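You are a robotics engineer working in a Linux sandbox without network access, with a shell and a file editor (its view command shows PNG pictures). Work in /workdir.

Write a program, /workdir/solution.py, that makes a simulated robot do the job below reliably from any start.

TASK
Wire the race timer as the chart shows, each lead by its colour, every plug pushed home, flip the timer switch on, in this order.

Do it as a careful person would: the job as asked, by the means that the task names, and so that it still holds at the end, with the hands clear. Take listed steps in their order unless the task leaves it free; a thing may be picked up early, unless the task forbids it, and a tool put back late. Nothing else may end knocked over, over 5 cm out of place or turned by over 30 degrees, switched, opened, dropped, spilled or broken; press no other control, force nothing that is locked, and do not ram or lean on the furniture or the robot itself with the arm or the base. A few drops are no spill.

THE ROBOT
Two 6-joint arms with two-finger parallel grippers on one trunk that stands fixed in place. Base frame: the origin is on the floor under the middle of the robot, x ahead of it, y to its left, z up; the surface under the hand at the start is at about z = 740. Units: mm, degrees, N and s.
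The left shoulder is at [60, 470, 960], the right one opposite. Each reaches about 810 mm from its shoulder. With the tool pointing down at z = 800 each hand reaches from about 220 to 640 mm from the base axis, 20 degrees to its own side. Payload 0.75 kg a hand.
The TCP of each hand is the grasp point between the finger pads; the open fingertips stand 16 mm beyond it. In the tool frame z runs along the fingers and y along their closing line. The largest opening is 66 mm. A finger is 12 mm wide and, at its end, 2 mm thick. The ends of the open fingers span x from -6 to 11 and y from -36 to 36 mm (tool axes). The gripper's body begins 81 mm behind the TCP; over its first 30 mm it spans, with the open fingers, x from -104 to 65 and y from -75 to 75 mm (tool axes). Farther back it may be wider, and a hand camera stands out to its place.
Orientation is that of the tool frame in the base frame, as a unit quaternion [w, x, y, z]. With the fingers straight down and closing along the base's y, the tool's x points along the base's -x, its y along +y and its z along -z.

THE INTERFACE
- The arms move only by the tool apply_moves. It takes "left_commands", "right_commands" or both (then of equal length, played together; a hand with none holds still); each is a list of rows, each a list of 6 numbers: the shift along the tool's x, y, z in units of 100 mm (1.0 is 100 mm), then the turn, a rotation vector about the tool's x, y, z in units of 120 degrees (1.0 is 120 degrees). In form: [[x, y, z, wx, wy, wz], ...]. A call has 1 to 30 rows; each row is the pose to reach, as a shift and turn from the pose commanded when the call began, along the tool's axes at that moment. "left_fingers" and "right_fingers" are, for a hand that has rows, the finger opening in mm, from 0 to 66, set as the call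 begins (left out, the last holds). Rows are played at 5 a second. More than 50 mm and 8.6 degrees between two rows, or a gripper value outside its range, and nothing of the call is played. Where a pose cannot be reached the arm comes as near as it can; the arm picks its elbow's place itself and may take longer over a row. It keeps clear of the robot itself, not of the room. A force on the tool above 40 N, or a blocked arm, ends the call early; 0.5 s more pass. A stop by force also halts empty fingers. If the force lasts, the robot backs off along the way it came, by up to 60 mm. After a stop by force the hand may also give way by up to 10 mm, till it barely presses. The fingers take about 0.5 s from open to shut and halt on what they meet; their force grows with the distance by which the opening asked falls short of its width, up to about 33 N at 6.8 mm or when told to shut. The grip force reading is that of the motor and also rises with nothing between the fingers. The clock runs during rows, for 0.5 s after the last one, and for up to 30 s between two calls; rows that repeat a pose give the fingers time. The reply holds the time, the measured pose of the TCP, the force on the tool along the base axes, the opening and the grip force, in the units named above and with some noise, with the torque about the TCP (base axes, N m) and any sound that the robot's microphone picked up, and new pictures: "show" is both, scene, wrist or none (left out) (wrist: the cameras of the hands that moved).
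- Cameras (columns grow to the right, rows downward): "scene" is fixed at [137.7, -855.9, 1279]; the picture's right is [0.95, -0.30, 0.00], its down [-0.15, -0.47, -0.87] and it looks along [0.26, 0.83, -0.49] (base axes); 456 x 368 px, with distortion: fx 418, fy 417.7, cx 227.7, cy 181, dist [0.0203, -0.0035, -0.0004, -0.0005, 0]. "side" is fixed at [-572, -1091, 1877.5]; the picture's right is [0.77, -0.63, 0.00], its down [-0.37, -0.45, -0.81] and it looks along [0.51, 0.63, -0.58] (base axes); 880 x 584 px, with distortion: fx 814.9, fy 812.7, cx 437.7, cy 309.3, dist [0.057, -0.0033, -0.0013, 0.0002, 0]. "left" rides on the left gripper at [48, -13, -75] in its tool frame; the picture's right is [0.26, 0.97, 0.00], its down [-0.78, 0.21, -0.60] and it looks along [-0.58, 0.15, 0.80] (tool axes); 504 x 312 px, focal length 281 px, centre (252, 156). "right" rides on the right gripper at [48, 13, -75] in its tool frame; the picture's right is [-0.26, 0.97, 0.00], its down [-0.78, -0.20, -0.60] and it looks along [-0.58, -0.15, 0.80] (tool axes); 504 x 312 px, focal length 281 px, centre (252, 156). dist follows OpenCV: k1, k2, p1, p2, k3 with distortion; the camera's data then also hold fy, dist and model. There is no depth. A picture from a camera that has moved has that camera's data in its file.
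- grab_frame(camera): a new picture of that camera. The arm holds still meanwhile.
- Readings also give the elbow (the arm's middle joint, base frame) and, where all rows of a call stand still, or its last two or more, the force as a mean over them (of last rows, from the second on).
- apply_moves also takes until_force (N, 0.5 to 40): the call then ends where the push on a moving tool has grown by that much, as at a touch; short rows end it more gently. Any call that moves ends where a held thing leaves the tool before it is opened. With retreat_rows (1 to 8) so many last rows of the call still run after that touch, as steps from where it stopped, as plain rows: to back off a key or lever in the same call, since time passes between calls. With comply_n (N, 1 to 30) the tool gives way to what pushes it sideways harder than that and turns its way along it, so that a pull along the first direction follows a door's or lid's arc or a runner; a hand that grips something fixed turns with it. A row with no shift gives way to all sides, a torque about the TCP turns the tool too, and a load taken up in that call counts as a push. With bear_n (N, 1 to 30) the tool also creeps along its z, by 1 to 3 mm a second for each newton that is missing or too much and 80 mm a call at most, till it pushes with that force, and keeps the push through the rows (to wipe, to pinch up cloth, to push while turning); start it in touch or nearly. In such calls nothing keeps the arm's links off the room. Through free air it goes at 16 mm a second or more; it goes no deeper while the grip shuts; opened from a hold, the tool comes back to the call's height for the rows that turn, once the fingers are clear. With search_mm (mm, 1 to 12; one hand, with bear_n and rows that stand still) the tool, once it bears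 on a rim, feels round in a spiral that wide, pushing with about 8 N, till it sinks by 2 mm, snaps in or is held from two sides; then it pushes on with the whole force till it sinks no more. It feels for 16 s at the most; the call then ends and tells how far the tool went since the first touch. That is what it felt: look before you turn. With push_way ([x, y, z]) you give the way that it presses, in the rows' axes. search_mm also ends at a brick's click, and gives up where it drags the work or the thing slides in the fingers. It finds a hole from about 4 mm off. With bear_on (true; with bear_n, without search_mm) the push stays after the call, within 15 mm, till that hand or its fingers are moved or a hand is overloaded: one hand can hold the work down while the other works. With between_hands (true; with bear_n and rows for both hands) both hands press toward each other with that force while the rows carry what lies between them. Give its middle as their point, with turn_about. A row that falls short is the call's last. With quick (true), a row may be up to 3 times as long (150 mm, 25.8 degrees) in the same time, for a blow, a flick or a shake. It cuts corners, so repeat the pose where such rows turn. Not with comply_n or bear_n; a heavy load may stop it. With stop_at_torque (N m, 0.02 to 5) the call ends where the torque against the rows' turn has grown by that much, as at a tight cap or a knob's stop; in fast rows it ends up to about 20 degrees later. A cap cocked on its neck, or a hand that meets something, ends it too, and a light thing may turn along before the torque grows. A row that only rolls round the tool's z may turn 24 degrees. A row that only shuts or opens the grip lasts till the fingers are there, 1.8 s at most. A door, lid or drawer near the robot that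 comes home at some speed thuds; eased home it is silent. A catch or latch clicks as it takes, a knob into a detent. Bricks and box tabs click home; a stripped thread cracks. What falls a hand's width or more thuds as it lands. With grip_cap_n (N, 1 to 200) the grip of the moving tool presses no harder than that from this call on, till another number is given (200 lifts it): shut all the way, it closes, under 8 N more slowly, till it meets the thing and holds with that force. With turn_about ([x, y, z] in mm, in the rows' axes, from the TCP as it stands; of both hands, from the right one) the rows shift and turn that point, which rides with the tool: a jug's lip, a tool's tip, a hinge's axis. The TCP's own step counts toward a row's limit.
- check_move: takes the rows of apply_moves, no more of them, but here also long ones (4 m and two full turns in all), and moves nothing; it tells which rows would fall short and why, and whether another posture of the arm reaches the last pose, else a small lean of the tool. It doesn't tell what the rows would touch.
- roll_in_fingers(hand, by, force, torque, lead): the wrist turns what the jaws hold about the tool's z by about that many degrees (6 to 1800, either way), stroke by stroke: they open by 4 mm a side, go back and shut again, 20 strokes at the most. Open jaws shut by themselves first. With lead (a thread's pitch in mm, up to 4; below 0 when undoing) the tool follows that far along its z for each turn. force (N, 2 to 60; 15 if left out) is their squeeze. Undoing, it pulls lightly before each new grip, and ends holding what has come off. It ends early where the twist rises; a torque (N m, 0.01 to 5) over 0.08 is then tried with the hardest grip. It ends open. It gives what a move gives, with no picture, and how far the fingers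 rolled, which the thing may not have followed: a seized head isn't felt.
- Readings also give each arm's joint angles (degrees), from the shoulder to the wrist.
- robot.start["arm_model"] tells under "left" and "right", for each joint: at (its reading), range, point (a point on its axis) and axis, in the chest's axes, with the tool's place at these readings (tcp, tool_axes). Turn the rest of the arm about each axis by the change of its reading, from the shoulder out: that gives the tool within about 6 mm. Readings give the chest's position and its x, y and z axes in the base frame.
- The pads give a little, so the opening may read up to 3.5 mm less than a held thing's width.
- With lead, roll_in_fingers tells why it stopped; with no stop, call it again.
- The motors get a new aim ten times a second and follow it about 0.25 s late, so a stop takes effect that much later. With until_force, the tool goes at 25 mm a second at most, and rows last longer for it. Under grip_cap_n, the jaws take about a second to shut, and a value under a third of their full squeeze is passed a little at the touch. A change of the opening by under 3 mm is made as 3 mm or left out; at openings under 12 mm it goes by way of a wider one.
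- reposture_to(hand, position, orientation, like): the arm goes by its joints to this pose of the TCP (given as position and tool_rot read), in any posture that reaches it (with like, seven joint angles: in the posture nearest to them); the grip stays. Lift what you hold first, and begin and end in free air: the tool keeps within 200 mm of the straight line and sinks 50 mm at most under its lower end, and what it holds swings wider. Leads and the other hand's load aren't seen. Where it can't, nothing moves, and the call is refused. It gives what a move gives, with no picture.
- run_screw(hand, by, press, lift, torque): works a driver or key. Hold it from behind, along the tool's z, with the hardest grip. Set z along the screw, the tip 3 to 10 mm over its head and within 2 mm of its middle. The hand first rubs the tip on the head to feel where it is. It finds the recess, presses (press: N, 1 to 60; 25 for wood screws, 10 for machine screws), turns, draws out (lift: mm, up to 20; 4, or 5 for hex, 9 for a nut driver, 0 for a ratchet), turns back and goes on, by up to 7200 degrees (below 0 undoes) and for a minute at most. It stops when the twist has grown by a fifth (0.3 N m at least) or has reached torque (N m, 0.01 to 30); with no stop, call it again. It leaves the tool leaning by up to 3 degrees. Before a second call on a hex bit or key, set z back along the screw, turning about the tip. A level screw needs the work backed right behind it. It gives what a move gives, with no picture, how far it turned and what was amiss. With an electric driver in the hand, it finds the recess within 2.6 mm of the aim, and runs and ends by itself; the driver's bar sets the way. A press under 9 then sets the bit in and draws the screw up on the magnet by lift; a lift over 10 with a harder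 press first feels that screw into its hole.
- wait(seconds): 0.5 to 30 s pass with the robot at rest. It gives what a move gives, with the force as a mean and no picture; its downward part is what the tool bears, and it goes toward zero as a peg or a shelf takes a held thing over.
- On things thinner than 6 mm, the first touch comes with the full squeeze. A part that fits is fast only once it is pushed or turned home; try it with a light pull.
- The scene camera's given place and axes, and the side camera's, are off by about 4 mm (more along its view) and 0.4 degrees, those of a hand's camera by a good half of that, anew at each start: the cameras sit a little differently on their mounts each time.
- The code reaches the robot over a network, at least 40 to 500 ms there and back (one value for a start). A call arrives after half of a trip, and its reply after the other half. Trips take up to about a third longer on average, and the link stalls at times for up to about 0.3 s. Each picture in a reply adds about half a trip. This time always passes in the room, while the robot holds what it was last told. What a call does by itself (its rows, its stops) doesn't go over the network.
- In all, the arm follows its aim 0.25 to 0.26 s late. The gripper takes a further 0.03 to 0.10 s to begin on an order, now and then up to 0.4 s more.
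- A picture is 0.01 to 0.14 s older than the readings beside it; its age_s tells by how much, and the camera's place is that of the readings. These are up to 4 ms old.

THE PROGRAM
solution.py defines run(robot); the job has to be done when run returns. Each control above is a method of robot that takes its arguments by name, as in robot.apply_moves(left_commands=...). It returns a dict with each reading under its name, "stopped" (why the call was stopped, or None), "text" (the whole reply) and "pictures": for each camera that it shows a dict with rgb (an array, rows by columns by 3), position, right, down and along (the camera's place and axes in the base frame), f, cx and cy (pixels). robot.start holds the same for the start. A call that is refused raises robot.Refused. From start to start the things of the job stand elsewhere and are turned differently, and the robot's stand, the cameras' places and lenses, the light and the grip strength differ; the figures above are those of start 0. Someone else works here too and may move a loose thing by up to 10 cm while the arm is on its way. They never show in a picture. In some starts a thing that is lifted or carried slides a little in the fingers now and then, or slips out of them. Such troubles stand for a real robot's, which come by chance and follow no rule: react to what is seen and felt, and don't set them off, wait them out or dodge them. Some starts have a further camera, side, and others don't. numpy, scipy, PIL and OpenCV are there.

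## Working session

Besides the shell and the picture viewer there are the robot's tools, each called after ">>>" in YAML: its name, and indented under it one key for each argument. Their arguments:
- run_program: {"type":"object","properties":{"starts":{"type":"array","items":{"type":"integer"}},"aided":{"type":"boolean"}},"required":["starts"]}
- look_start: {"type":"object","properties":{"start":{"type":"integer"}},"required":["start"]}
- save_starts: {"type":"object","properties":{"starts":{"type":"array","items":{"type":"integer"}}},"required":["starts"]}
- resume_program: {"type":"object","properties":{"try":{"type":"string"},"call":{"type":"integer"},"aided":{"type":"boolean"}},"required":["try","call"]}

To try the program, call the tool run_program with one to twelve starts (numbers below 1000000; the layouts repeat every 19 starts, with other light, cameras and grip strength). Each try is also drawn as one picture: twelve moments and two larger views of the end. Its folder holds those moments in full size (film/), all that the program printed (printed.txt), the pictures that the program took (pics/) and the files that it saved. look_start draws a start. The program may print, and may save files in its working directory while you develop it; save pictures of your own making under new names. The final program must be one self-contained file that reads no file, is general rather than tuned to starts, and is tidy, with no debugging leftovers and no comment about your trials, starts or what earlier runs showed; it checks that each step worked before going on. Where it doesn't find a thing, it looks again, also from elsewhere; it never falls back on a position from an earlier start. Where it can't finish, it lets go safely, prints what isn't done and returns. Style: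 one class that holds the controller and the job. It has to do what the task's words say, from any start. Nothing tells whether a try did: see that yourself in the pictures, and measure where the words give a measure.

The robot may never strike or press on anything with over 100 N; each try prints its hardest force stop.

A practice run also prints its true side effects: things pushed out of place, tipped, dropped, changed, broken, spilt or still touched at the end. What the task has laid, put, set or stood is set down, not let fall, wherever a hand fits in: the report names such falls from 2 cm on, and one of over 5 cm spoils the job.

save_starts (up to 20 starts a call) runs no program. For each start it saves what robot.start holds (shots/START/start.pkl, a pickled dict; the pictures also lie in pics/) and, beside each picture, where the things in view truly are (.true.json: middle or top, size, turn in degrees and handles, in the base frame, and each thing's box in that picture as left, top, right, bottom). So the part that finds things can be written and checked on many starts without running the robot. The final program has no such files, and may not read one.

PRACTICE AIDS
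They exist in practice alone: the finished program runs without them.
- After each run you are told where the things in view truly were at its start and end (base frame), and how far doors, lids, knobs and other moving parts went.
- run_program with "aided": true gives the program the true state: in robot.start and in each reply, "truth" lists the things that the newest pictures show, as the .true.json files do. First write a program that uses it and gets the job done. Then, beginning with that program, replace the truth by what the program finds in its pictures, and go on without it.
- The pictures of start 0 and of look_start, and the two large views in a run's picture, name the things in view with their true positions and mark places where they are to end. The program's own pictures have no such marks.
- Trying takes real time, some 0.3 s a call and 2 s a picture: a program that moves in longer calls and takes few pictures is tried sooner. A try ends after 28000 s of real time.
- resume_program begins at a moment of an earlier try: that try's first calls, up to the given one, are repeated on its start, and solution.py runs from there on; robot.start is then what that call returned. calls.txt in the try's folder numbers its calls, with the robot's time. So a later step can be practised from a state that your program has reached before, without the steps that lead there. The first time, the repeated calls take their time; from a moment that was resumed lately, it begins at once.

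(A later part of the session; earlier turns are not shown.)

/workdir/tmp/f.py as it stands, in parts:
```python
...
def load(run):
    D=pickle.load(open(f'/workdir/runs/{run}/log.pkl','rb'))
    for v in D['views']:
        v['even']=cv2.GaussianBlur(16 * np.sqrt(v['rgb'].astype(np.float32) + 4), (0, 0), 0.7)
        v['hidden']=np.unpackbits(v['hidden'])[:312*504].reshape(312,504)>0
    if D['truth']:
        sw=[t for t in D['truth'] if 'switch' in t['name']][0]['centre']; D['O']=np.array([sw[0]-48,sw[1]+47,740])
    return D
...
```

View /workdir/runs/045_start148/film.png

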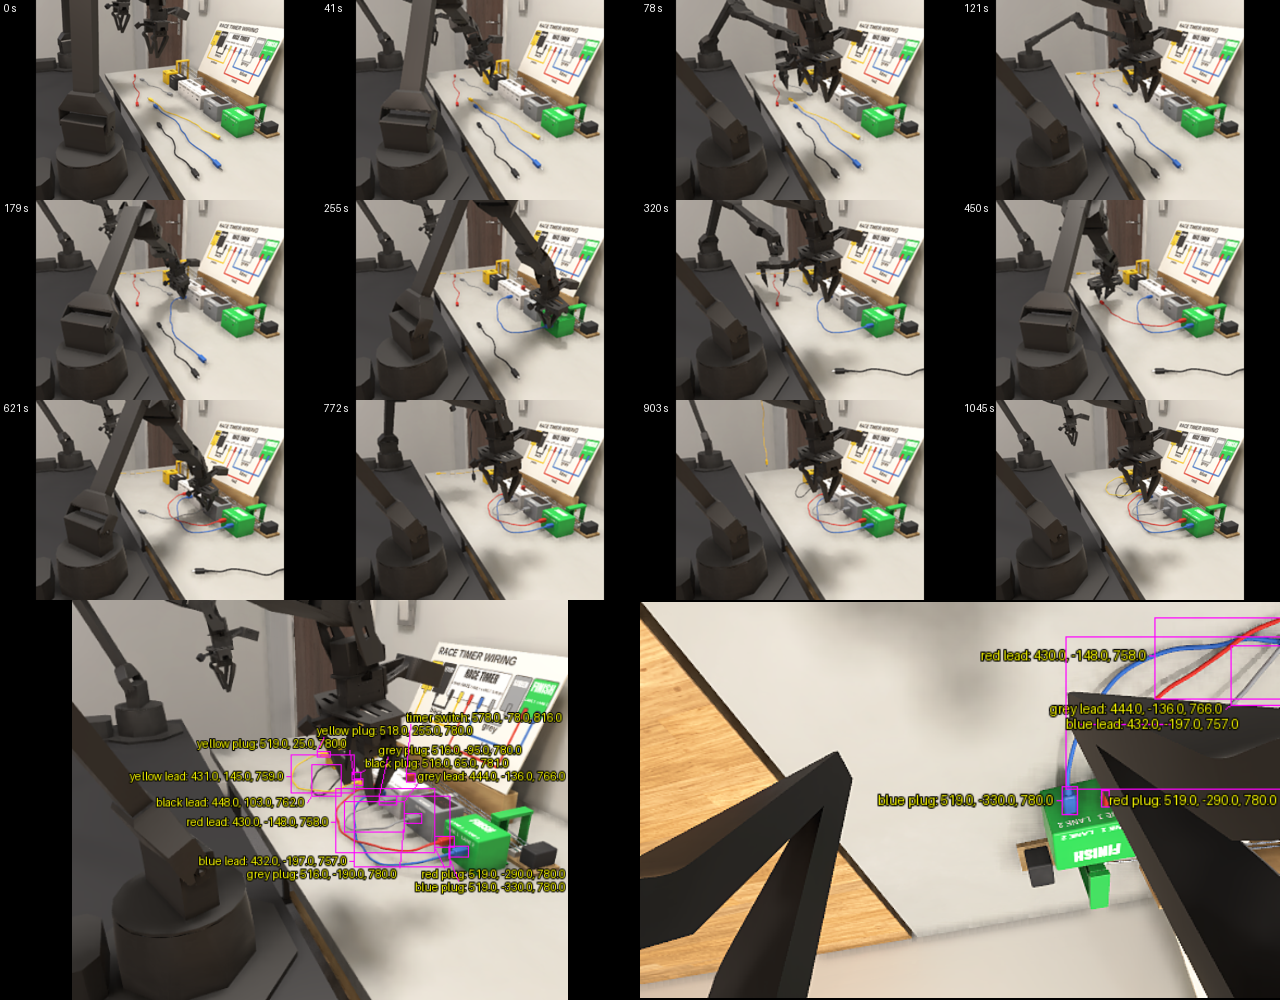

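```bash
cd /workdir; cat runs/*/trace.txt | grep -h "CHECK" | grep -v "battery\|power\|screen" | sed -E 's/.*fit [0-9.]+ \[ *(-?[0-9.]+).*/\1/' | cut -c1-8 | sort | uniq -c; echo black;  cat runs/*/trace.txt | grep -h "CHECK" | grep "battery\|power" | sed -E 's/.*fit [0-9.]+ \[ *(-?[0-9.]+).*/\1/' | cut -c1-8| sort | uniq -c; grep -H "CHECK" runs/*/trace.txt | grep -v "battery\|power\|screen" | grep "\[-12" | cut -c1-120 | head -20; python3 - <<'E'
import pickle
D=pickle.load(open('/workdir/runs/044_start84/log.pkl','rb'))
for c in D['calls']:
    if 'snap' in c[4]['text']: print([l for l in c[4]['text'].split('\n') if 'snap' in l]); break
print([t for t in D['views'][-1]['truth'] if 'plug' in t['name']][:2])
E
```

```text
    299 -11.
     23 -12.
      7 -13.
     10 -14.
      1 -28.
black
      2 -12.
     45 -13.
     45 -14.
      2 -140.
      1 -16.
      2 -17.
      1 -38.
      1 -70.
      2 -96.
runs/019_start41/trace.txt:[840 #425 v140] CHECK gate box 1.4 fit 0.98 [-12.    0.6   0. ]
runs/019_start41/trace.txt:[937 #483 v162] CHECK gate box 1.4 fit 0.98 [-12.    0.6   0. ]
runs/019_start42/trace.txt:[1518 #795 v254] CHECK gate box 0.9 fit 0.98 [-12.    0.6   0. ]
runs/019_start42/trace.txt:[1530 #804 v258] CHECK finish lane 2 0.9 fit 0.94 [-12.   -1.7   0. ]
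runs/019_start42/trace.txt:[2920 #1615 v544] CHECK gate box 0.6 fit 0.98 [-12.    0.6   0. ]
runs/019_start42/trace.txt:[2932 #1624 v548] CHECK finish lane 2 0.7 fit 1.00 [-12.   -1.7   0. ]
runs/019_start43/trace.txt:[1686 #869 v270] CHECK finish lane 1 1.0 fit 0.82 [-12.   -1.2   0. ]
runs/019_start43/trace.txt:[3038 #1600 v523] CHECK finish lane 1 0.9 fit 0.80 [-12.   -1.2   0. ]
runs/019_start43/trace.txt:[3367 #1787 v564] CHECK finish lane 1 0.8 fit 0.80 [-12.   -1.2   0. ]
runs/019_start46/trace.txt:[2786 #1360 v411] CHECK timer lane 2 1.0 fit 0.82 [-12.   0.   0.]
runs/019_start46/trace.txt:[2799 #1367 v414] CHECK finish lane 2 0.3 fit 0.86 [-12.   -1.7   0. ]
runs/019_start46/trace.txt:[3916 #1966 v631] CHECK timer lane 2 0.9 fit 0.85 [-12.   0.   0.]
runs/019_start46/trace.txt:[3928 #1973 v634] CHECK finish lane 2 0.4 fit 0.85 [-12.   -1.7   0. ]
runs/019_start49/trace.txt:[930 #491 v144] CHECK finish lane 2 -0.4 fit 0.94 [-12.   -1.7   0. ]
runs/019_start49/trace.txt:[1040 #568 v175] CHECK finish lane 2 0.3 fit 0.92 [-12.   -1.7   0. ]
runs/019_start50/trace.txt:[1012 #504 v138] CHECK finish lane 1 1.2 fit 0.94 [-12.   -1.2   0. ]
runs/020_start66/trace.txt:[1242 #610 v171] CHECK timer lane 1 1.2 fit 1.00 [-12.   0.   0.]
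runs/020_start66/trace.txt:[1254 #618 v175] CHECK timer lane 1 1.2 fit 1.00 [-12.   0.   0.]
runs/020_start66/trace.txt:[1266 #626 v179] CHECK timer lane 1 1.2 fit 1.00 [-12.   0.   0.]
runs/028_start79/trace.txt:[1273 #612 v133] CHECK timer lane 1 1.3 fit 1.00 [-12.   0.   0.]
['heard: snap']
[{'name': 'red plug', 'centre': [469.0, 35.0, 780.0], 'size': [13.0, 13.0, 50.0], 'yaw': -90.0, 'tilt': 89, 'foot_top_z': [773.0, 787.0]}, {'name': 'red plug', 'centre': [469.0, -240.0, 780.0], 'size': [13.0, 13.0, 50.0], 'yaw': -90.0, 'tilt': 90, 'foot_top_z': [773.0, 787.0]}]
```

```bash
cd /workdir; for r in 020_start66 028_start79; do echo $r; grep -B1 "IN timer lane 1" runs/$r/trace.txt | cut -c1-150; grep -A2 "CHECK timer lane 1" runs/$r/trace.txt | grep "lane 1\|push" | cut -c1-170; done; cmp solution.py runs/045_start148/solution.py && echo same; sed -n 1,40p solution.py; grep -n -i "start[0-9]\|trial\|debug\|open(\|pickle\|truth\|todo" solution.py
```

```text
020_start66
[586 #282 v84]    push 1.2 10:7.1(-0.4,-6) 14:12.9S(-0.1,-7) 
[589 #284 v84]   IN timer lane 1
[1242 #610 v171] CHECK timer lane 1 1.2 fit 1.00 [-12.   0.   0.]
[1254 #618 v175] CHECK timer lane 1 1.2 fit 1.00 [-12.   0.   0.]
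[1266 #626 v179] CHECK timer lane 1 1.2 fit 1.00 [-12.   0.   0.]
028_start79
[684 #346 v82]    push 3.9 10:8.1(0.1,-8) 14:13.4S(0.5,-9) 
[688 #348 v82]   IN timer lane 1
[1273 #612 v133] CHECK timer lane 1 1.3 fit 1.00 [-12.   0.   0.]
same
"""Wire the race timer as its chart shows, then switch it on.

Everything is planned in the frame of the row of boxes: the origin lies on the table, in the
plane of the sockets; x points into the sockets, y to the robot's left and z up.
Lengths are in mm and angles in degrees. A pose is a 4 x 4 matrix.
"""
import contextlib
import itertools
import math
import re

import cv2
import numpy as np
from scipy import ndimage
from scipy.spatial import KDTree
from scipy.spatial.transform import Rotation

HANDS = ("left", "right")
SIDE = {"left": 1.0, "right": -1.0}
TABLE_HEIGHT = 740.0

# The boxes as (colour, middle y, width), their common height, depth and edge radius.
BOXES = (("yellow", 269.3, 60.0), ("black", 174.9, 70.0), ("white", 0.0, 210.0),
         ("grey", -174.3, 89.8), ("green", -293.3, 89.0))
BOX_FOOT, BOX_HEIGHT, BOX_DEPTH, BOX_RADIUS = 1.1, 69.7, 70.0, 4.0
SOCKET_HEIGHT = 40.0
# Each socket as (y, colour of the lead that the chart draws to it).
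SOCKETS = {
    "gate box": (269.4, "yellow"), "battery": (174.9, "black"), "timer power": (80.0, "black"),
    "timer gate": (40.0, "yellow"), "timer lane 1": (0.0, "red"), "timer lane 2": (-40.0, "blue"),
    "timer screen": (-80.0, "grey"), "screen": (-174.5, "grey"),
    "finish lane 1": (-273.8, "red"), "finish lane 2": (-313.3, "blue"),
}
# The switch's knob: its x, the y at which it is on, and the height at which a fingertip passes the box's top.
SWITCH_X, SWITCH_ON, SWITCH_HEIGHT = 48.0, -62.0, 73.0
# Half width and half height of the hole that takes each lead's plug.
HOLES = {"yellow": (2.0, 2.0), "red": (2.0, 2.0), "blue": (2.0, 2.0),
         "black": (2.9, 2.9), "grey": (7.0, 2.7)}

# Outlines of the two fingers in the left hand's picture, by opening; the right is its mirror.
```

>>> run_program:
  starts: [149,150,151,152,153,154,155]

```text
start 149: the program ran to its end; ended at 1079 s after 527 calls; force stops 0; side effects: none; picture: runs/046_start149/film.png
truly, at the start (base frame, mm): red lead middle [302.0, 105.0, 743.0]; red plug middle [295.0, 319.0, 746.0], turned 2.0 degrees; red plug middle [309.0, -109.0, 746.0], turned -178.0 degrees; black lead middle [246.0, -281.0, 743.0]; black plug middle [253.0, -144.0, 746.0], turned -3.0 degrees; black plug middle [239.0, -417.0, 746.0], turned 177.0 degrees; grey lead middle [362.0, 311.0, 743.0]; grey plug middle [384.0, 446.0, 746.0], turned -10.0 degrees; grey plug middle [339.0, 177.0, 746.0], turned 170.0 degrees; blue lead middle [322.0, -150.0, 743.0]; blue plug middle [339.0, 64.0, 746.0], turned -5.0 degrees; blue plug middle [305.0, -363.0, 746.0], turned 175.0 degrees; yellow lead middle [390.0, 43.0, 743.0]; yellow plug middle [371.0, 241.0, 746.0], turned 6.0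 degrees; yellow plug middle [410.0, -155.0, 746.0], turned -174.0 degrees; timer switch middle [528.0, -12.0, 816.0], slid to 0.0 (shut 0.0, open 15.0)
truly, at the end (base frame, mm): red lead middle [381.0, -99.0, 758.0]; red plug middle [469.0, -240.0, 780.0], turned -90.0 degrees; red plug middle [469.0, 35.0, 780.0], turned -90.0 degrees; black lead middle [397.0, 154.0, 762.0]; black plug middle [467.0, 210.0, 780.0], turned -90.0 degrees; black plug middle [467.0, 115.0, 780.0], turned -90.0 degrees; grey lead middle [395.0, -85.0, 766.0]; grey plug middle [466.0, -140.0, 780.0], turned -90.0 degrees; grey plug middle [466.0, -45.0, 780.0], turned -90.0 degrees; blue lead middle [382.0, -147.0, 758.0]; blue plug middle [469.0, -5.0, 780.0], turned -90.0 degrees; blue plug middle [469.0, -280.0, 780.0], turned -90.0 degrees; yellow lead middle [381.0, 195.0, 759.0]; yellow plug middle [469.0, 75.0, 780.0], turned -91.0 degrees; yellow plug middle [469.0, 305.0, 780.0], turned -90.0 degrees; timer switch middle [528.0, -28.0, 816.0], slid to 15.0 (shut 0.0, open 15.0)
truly, parts that move: timer switch slides from 0 (shut) to 15 (open) mm: 0 at the start, 0 to 15 on the way, 15 at the end
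All leads are plugged in and the timer is on.

start 150: the program ran to its end; ended at 1098 s after 490 calls; force stops 0; side effects: none; picture: runs/046_start150/film.png
truly, at the start (base frame, mm): red lead middle [296.0, 319.0, 743.0]; red plug middle [323.0, 531.0, 746.0], turned -7.0 degrees; red plug middle [268.0, 106.0, 746.0], turned 173.0 degrees; black lead middle [251.0, -255.0, 743.0]; black plug middle [233.0, -120.0, 746.0], turned 8.0 degrees; black plug middle [270.0, -391.0, 746.0], turned -172.0 degrees; grey lead middle [343.0, 308.0, 743.0]; grey plug middle [362.0, 443.0, 746.0], turned -8.0 degrees; grey plug middle [323.0, 173.0, 746.0], turned 172.0 degrees; blue lead middle [348.0, -105.0, 743.0]; blue plug middle [327.0, 108.0, 746.0], turned 6.0 degrees; blue plug middle [369.0, -318.0, 746.0], turned -174.0 degrees; yellow lead middle [421.0, -79.0, 743.0]; yellow plug middle [425.0, 120.0, 746.0], turned -1.0 degrees; yellow plug middle [417.0, -278.0, 746.0], turned 179.0 degrees; timer switch middle [528.0, -12.0, 816.0], slid to 0.0 (shut 0.0, open 15.0)
truly, at the end (base frame, mm): red lead middle [381.0, -98.0, 759.0]; red plug middle [469.0, 35.0, 780.0], turned -90.0 degrees; red plug middle [469.0, -240.0, 780.0], turned -90.0 degrees; black lead middle [397.0, 155.0, 762.0]; black plug middle [467.0, 210.0, 780.0], turned -91.0 degrees; black plug middle [467.0, 115.0, 780.0], turned -91.0 degrees; grey lead middle [397.0, -84.0, 761.0]; grey plug middle [466.0, -45.0, 780.0], turned -90.0 degrees; grey plug middle [466.0, -140.0, 780.0], turned -90.0 degrees; blue lead middle [383.0, -146.0, 757.0]; blue plug middle [469.0, -5.0, 780.0], turned -90.0 degrees; blue plug middle [469.0, -280.0, 780.0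], turned -90.0 degrees; yellow lead middle [381.0, 195.0, 759.0]; yellow plug middle [469.0, 75.0, 780.0], turned -90.0 degrees; yellow plug middle [469.0, 305.0, 780.0], turned -90.0 degrees; timer switch middle [528.0, -28.0, 816.0], slid to 15.0 (shut 0.0, open 15.0)
truly, parts that move: timer switch slides from 0 (shut) to 15 (open) mm: 0 at the start, 0 to 15 on the way, 15 at the end
All leads are plugged in and the timer is on.

start 151: the program ran to its end; ended at 1145 s after 505 calls; force stops 0; side effects: none; picture: runs/046_start151/film.png
truly, at the start (base frame, mm): red lead middle [352.0, 278.0, 743.0]; red plug middle [300.0, 484.0, 746.0], turned 9.0 degrees; red plug middle [409.0, 72.0, 746.0], turned -166.0 degrees; black lead middle [302.0, -123.0, 745.0]; black plug middle [243.0, 1.0, 746.0], turned 20.0 degrees; black plug middle [385.0, -229.0, 747.0], turned -134.0 degrees; grey lead middle [322.0, 291.0, 745.0]; grey plug middle [346.0, 424.0, 747.0], turned -14.0 degrees; grey plug middle [307.0, 155.0, 746.0], turned 175.0 degrees; blue lead middle [331.0, -195.0, 743.0]; blue plug middle [287.0, 14.0, 746.0], turned 12.0 degrees; blue plug middle [377.0, -404.0, 746.0], turned -165.0 degrees; yellow lead middle [428.0, 81.0, 743.0]; yellow plug middle [437.0, 279.0, 746.0], turned -2.0 degrees; yellow plug middle [420.0, -118.0, 746.0], turned 178.0 degrees; timer switch middle [528.0, -12.0, 816.0], slid to 0.0 (shut 0.0, open 15.0)
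truly, at the end (base frame, mm): red lead middle [381.0, -97.0, 759.0]; red plug middle [469.0, 35.0, 780.0], turned -90.0 degrees; red plug middle [469.0, -240.0, 780.0], turned -90.0 degrees; black lead middle [397.0, 154.0, 763.0]; black plug middle [467.0, 115.0, 780.0], turned -90.0 degrees; black plug middle [467.0, 210.0, 781.0], turned -90.0 degrees; grey lead middle [395.0, -85.0, 766.0]; grey plug middle [466.0, -45.0, 780.0], turned -90.0 degrees; grey plug middle [466.0, -140.0, 780.0], turned -90.0 degrees; blue lead middle [382.0, -146.0, 757.0]; blue plug middle [469.0, -280.0, 780.0], turned -90.0 degrees; blue plug middle [469.0, -5.0, 780.0], turned -89.0 degrees; yellow lead middle [380.0, 194.0, 759.0]; yellow plug middle [469.0, 75.0, 780.0], turned -90.0 degrees; yellow plug middle [469.0, 305.0, 780.0], turned -90.0 degrees; timer switch middle [528.0, -28.0, 816.0], slid to 15.0 (shut 0.0, open 15.0)
truly, parts that move: timer switch slides from 0 (shut) to 15 (open) mm: 0 at the start, 0 to 15 on the way, 15 at the end
All leads are plugged in and the timer is on.

start 152: the program ran to its end; ended at 1133 s after 503 calls; force stops 0; side effects: none; picture: runs/046_start152/film.png
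truly, at the start (base frame, mm): red lead middle [330.0, 180.0, 743.0]; red plug middle [296.0, 392.0, 746.0], turned 9.0 degrees; red plug middle [363.0, -31.0, 746.0], turned -171.0 degrees; black lead middle [333.0, -224.0, 743.0]; black plug middle [285.0, -96.0, 746.0], turned 20.0 degrees; black plug middle [381.0, -352.0, 746.0], turned -160.0 degrees; grey lead middle [387.0, 379.0, 743.0]; grey plug middle [346.0, 509.0, 746.0], turned 18.0 degrees; grey plug middle [428.0, 249.0, 746.0], turned -162.0 degrees; blue lead middle [413.0, -219.0, 743.0]; blue plug middle [422.0, -5.0, 746.0], turned -2.0 degrees; blue plug middle [405.0, -433.0, 746.0], turned 179.0 degrees; yellow lead middle [398.0, -71.0, 743.0]; yellow plug middle [409.0, 128.0, 746.0], turned -2.0 degrees; yellow plug middle [366.0, -265.0, 746.0], turned 164.0 degrees; timer switch middle [528.0, -12.0, 816.0], slid to 0.0 (shut 0.0, open 15.0)
truly, at the end (base frame, mm): red lead middle [381.0, -98.0, 759.0]; red plug middle [469.0, -240.0, 780.0], turned -90.0 degrees; red plug middle [469.0, 35.0, 780.0], turned -90.0 degrees; black lead middle [397.0, 154.0, 763.0]; black plug middle [466.0, 115.0, 781.0], turned -90.0 degrees; black plug middle [466.0, 210.0, 781.0], turned -90.0 degrees; grey lead middle [395.0, -84.0, 768.0]; grey plug middle [466.0, -45.0, 780.0], turned -90.0 degrees; grey plug middle [466.0, -140.0, 780.0], turned -90.0 degrees; blue lead middle [382.0, -147.0, 758.0]; blue plug middle [469.0, -5.0, 780.0], turned -90.0 degrees; blue plug middle [469.0, -280.0, 780.0], turned -90.0 degrees; yellow lead middle [380.0, 195.0, 759.0]; yellow plug middle [469.0, 75.0, 780.0], turned -90.0 degrees; yellow plug middle [469.0, 305.0, 780.0], turned -90.0 degrees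; timer switch middle [528.0, -28.0, 816.0], slid to 15.0 (shut 0.0, open 15.0)
truly, parts that move: timer switch slides from 0 (shut) to 15 (open) mm: 0 at the start, 0 to 15 on the way, 15 at the end
All leads are plugged in and the timer is on.

start 153: the program ran to its end; ended at 1215 s after 482 calls; force stops 0; side effects: none; picture: runs/046_start153/film.png
truly, at the start (base frame, mm): red lead middle [385.0, 140.0, 743.0]; red plug middle [346.0, 351.0, 746.0], turned 10.0 degrees; red plug middle [424.0, -70.0, 746.0], turned -170.0 degrees; black lead middle [347.0, -184.0, 745.0]; black plug middle [378.0, -50.0, 746.0], turned -18.0 degrees; black plug middle [339.0, -319.0, 746.0], turned -179.0 degrees; grey lead middle [513.0, 275.0, 743.0]; grey plug middle [546.0, 408.0, 746.0], turned -14.0 degrees; grey plug middle [480.0, 143.0, 746.0], turned 166.0 degrees; blue lead middle [347.0, -200.0, 743.0]; blue plug middle [286.0, 4.0, 746.0], turned 20.0 degrees; blue plug middle [398.0, -408.0, 746.0], turned -165.0 degrees; yellow lead middle [475.0, 86.0, 743.0]; yellow plug middle [460.0, 284.0, 746.0], turned 4.0 degrees; yellow plug middle [490.0, -113.0, 746.0], turned -176.0 degrees; timer switch middle [578.0, -62.0, 816.0], slid to 0.0 (shut 0.0, open 15.0)
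truly, at the end (base frame, mm): red lead middle [430.0, -148.0, 759.0]; red plug middle [519.0, -290.0, 780.0], turned -90.0 degrees; red plug middle [518.0, -15.0, 780.0], turned -89.0 degrees; black lead middle [446.0, 105.0, 761.0]; black plug middle [517.0, 65.0, 780.0], turned -91.0 degrees; black plug middle [517.0, 160.0, 779.0], turned -90.0 degrees; grey lead middle [445.0, -135.0, 767.0]; grey plug middle [516.0, -95.0, 780.0], turned -90.0 degrees; grey plug middle [516.0, -190.0, 780.0], turned -89.0 degrees; blue lead middle [432.0, -197.0, 757.0]; blue plug middle [519.0, -330.0, 780.0], turned -90.0 degrees; blue plug middle [519.0, -55.0, 780.0], turned -90.0 degrees; yellow lead middle [431.0, 144.0, 759.0]; yellow plug middle [519.0, 25.0, 780.0], turned -90.0 degrees; yellow plug middle [519.0, 255.0, 780.0], turned -90.0 degrees; timer switch middle [578.0, -78.0, 816.0], slid to 15.0 (shut 0.0, open 15.0)
truly, parts that move: timer switch slides from 0 (shut) to 15 (open) mm: 0 at the start, 0 to 15 on the way, 15 at the end
All leads are plugged in and the timer is on.

start 154: the program ran to its end; ended at 1151 s after 504 calls; force stops 0; side effects: none; picture: runs/046_start154/film.png
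truly, at the start (base frame, mm): red lead middle [349.0, 79.0, 743.0]; red plug middle [283.0, 283.0, 746.0], turned 18.0 degrees; red plug middle [414.0, -125.0, 746.0], turned -162.0 degrees; black lead middle [328.0, -317.0, 743.0]; black plug middle [350.0, -182.0, 746.0], turned -9.0 degrees; black plug middle [306.0, -452.0, 746.0], turned 171.0 degrees; grey lead middle [404.0, 224.0, 743.0]; grey plug middle [439.0, 356.0, 746.0], turned -10.0 degrees; grey plug middle [392.0, 87.0, 746.0], turned 170.0 degrees; blue lead middle [465.0, -308.0, 743.0]; blue plug middle [463.0, -94.0, 746.0], turned 1.0 degrees; blue plug middle [468.0, -522.0, 746.0], turned -179.0 degrees; yellow lead middle [433.0, -32.0, 743.0]; yellow plug middle [402.0, 165.0, 746.0], turned 9.0 degrees; yellow plug middle [464.0, -228.0, 746.0], turned -171.0 degrees; timer switch middle [578.0, -62.0, 816.0], slid to 0.0 (shut 0.0, open 15.0)
truly, at the end (base frame, mm): red lead middle [431.0, -149.0, 758.0]; red plug middle [519.0, -290.0, 780.0], turned -90.0 degrees; red plug middle [519.0, -15.0, 780.0], turned -89.0 degrees; black lead middle [448.0, 103.0, 763.0]; black plug middle [517.0, 160.0, 780.0], turned -90.0 degrees; black plug middle [517.0, 65.0, 780.0], turned -90.0 degrees; grey lead middle [444.0, -140.0, 766.0]; grey plug middle [516.0, -190.0, 780.0], turned -89.0 degrees; grey plug middle [516.0, -95.0, 780.0], turned -90.0 degrees; blue lead middle [431.0, -197.0, 758.0]; blue plug middle [519.0, -55.0, 780.0], turned -89.0 degrees; blue plug middle [519.0, -330.0, 780.0], turned -90.0 degrees; yellow lead middle [431.0, 144.0, 757.0]; yellow plug middle [519.0, 255.0, 780.0], turned -90.0 degrees; yellow plug middle [519.0, 25.0, 780.0], turned -90.0 degrees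; timer switch middle [578.0, -78.0, 816.0], slid to 15.0 (shut 0.0, open 15.0)
truly, parts that move: timer switch slides from 0 (shut) to 15 (open) mm: 0 at the start, 0 to 15 on the way, 15 at the end
All leads are plugged in and the timer is on.

start 155: the program ran to its end; ended at 1324 s after 545 calls; force stops 0; side effects: none; picture: runs/046_start155/film.png
truly, at the start (base frame, mm): red lead middle [321.0, 150.0, 743.0]; red plug middle [287.0, 360.0, 746.0], turned 5.0 degrees; red plug middle [363.0, -58.0, 746.0], turned -169.0 degrees; black lead middle [263.0, -133.0, 743.0]; black plug middle [248.0, 3.0, 746.0], turned 6.0 degrees; black plug middle [278.0, -269.0, 746.0], turned -174.0 degrees; grey lead middle [354.0, 353.0, 743.0]; grey plug middle [387.0, 484.0, 746.0], turned -16.0 degrees; grey plug middle [320.0, 221.0, 746.0], turned 164.0 degrees; blue lead middle [313.0, -215.0, 743.0]; blue plug middle [326.0, -1.0, 746.0], turned -3.0 degrees; blue plug middle [300.0, -428.0, 746.0], turned 177.0 degrees; yellow lead middle [446.0, -89.0, 743.0]; yellow plug middle [442.0, 109.0, 746.0], turned 1.0 degrees; yellow plug middle [451.0, -288.0, 746.0], turned -179.0 degrees; timer switch middle [528.0, -12.0, 816.0], slid to 0.0 (shut 0.0, open 15.0)
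truly, at the end (base frame, mm): red lead middle [381.0, -98.0, 758.0]; red plug middle [469.0, 35.0, 780.0], turned -90.0 degrees; red plug middle [469.0, -240.0, 780.0], turned -90.0 degrees; black lead middle [397.0, 154.0, 762.0]; black plug middle [467.0, 115.0, 780.0], turned -90.0 degrees; black plug middle [467.0, 210.0, 780.0], turned -90.0 degrees; grey lead middle [396.0, -85.0, 766.0]; grey plug middle [466.0, -45.0, 780.0], turned -90.0 degrees; grey plug middle [466.0, -140.0, 781.0], turned -89.0 degrees; blue lead middle [381.0, -147.0, 758.0]; blue plug middle [469.0, -5.0, 780.0], turned -90.0 degrees; blue plug middle [469.0, -280.0, 780.0], turned -90.0 degrees; yellow lead middle [381.0, 195.0, 758.0]; yellow plug middle [469.0, 305.0, 780.0], turned -90.0 degrees; yellow plug middle [469.0, 75.0, 780.0], turned -90.0 degrees; timer switch middle [528.0, -28.0, 816.0], slid to 15.0 (shut 0.0, open 15.0)
truly, parts that move: timer switch slides from 0 (shut) to 15 (open) mm: 0 at the start, 0 to 15 on the way, 15 at the end
All leads are plugged in and the timer is on.
```

```bash
cd /workdir; cmp solution.py runs/046_start155/solution.py && cmp solution.py old/solution_045.py && echo "final file = tested file"; cat runs/04[56]_start*/printed.txt | sort | uniq -c
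```

```text
final file = tested file
     19 All leads are plugged in and the timer is on.
      1 Setback: the fingers came down on something at the blue plug
```

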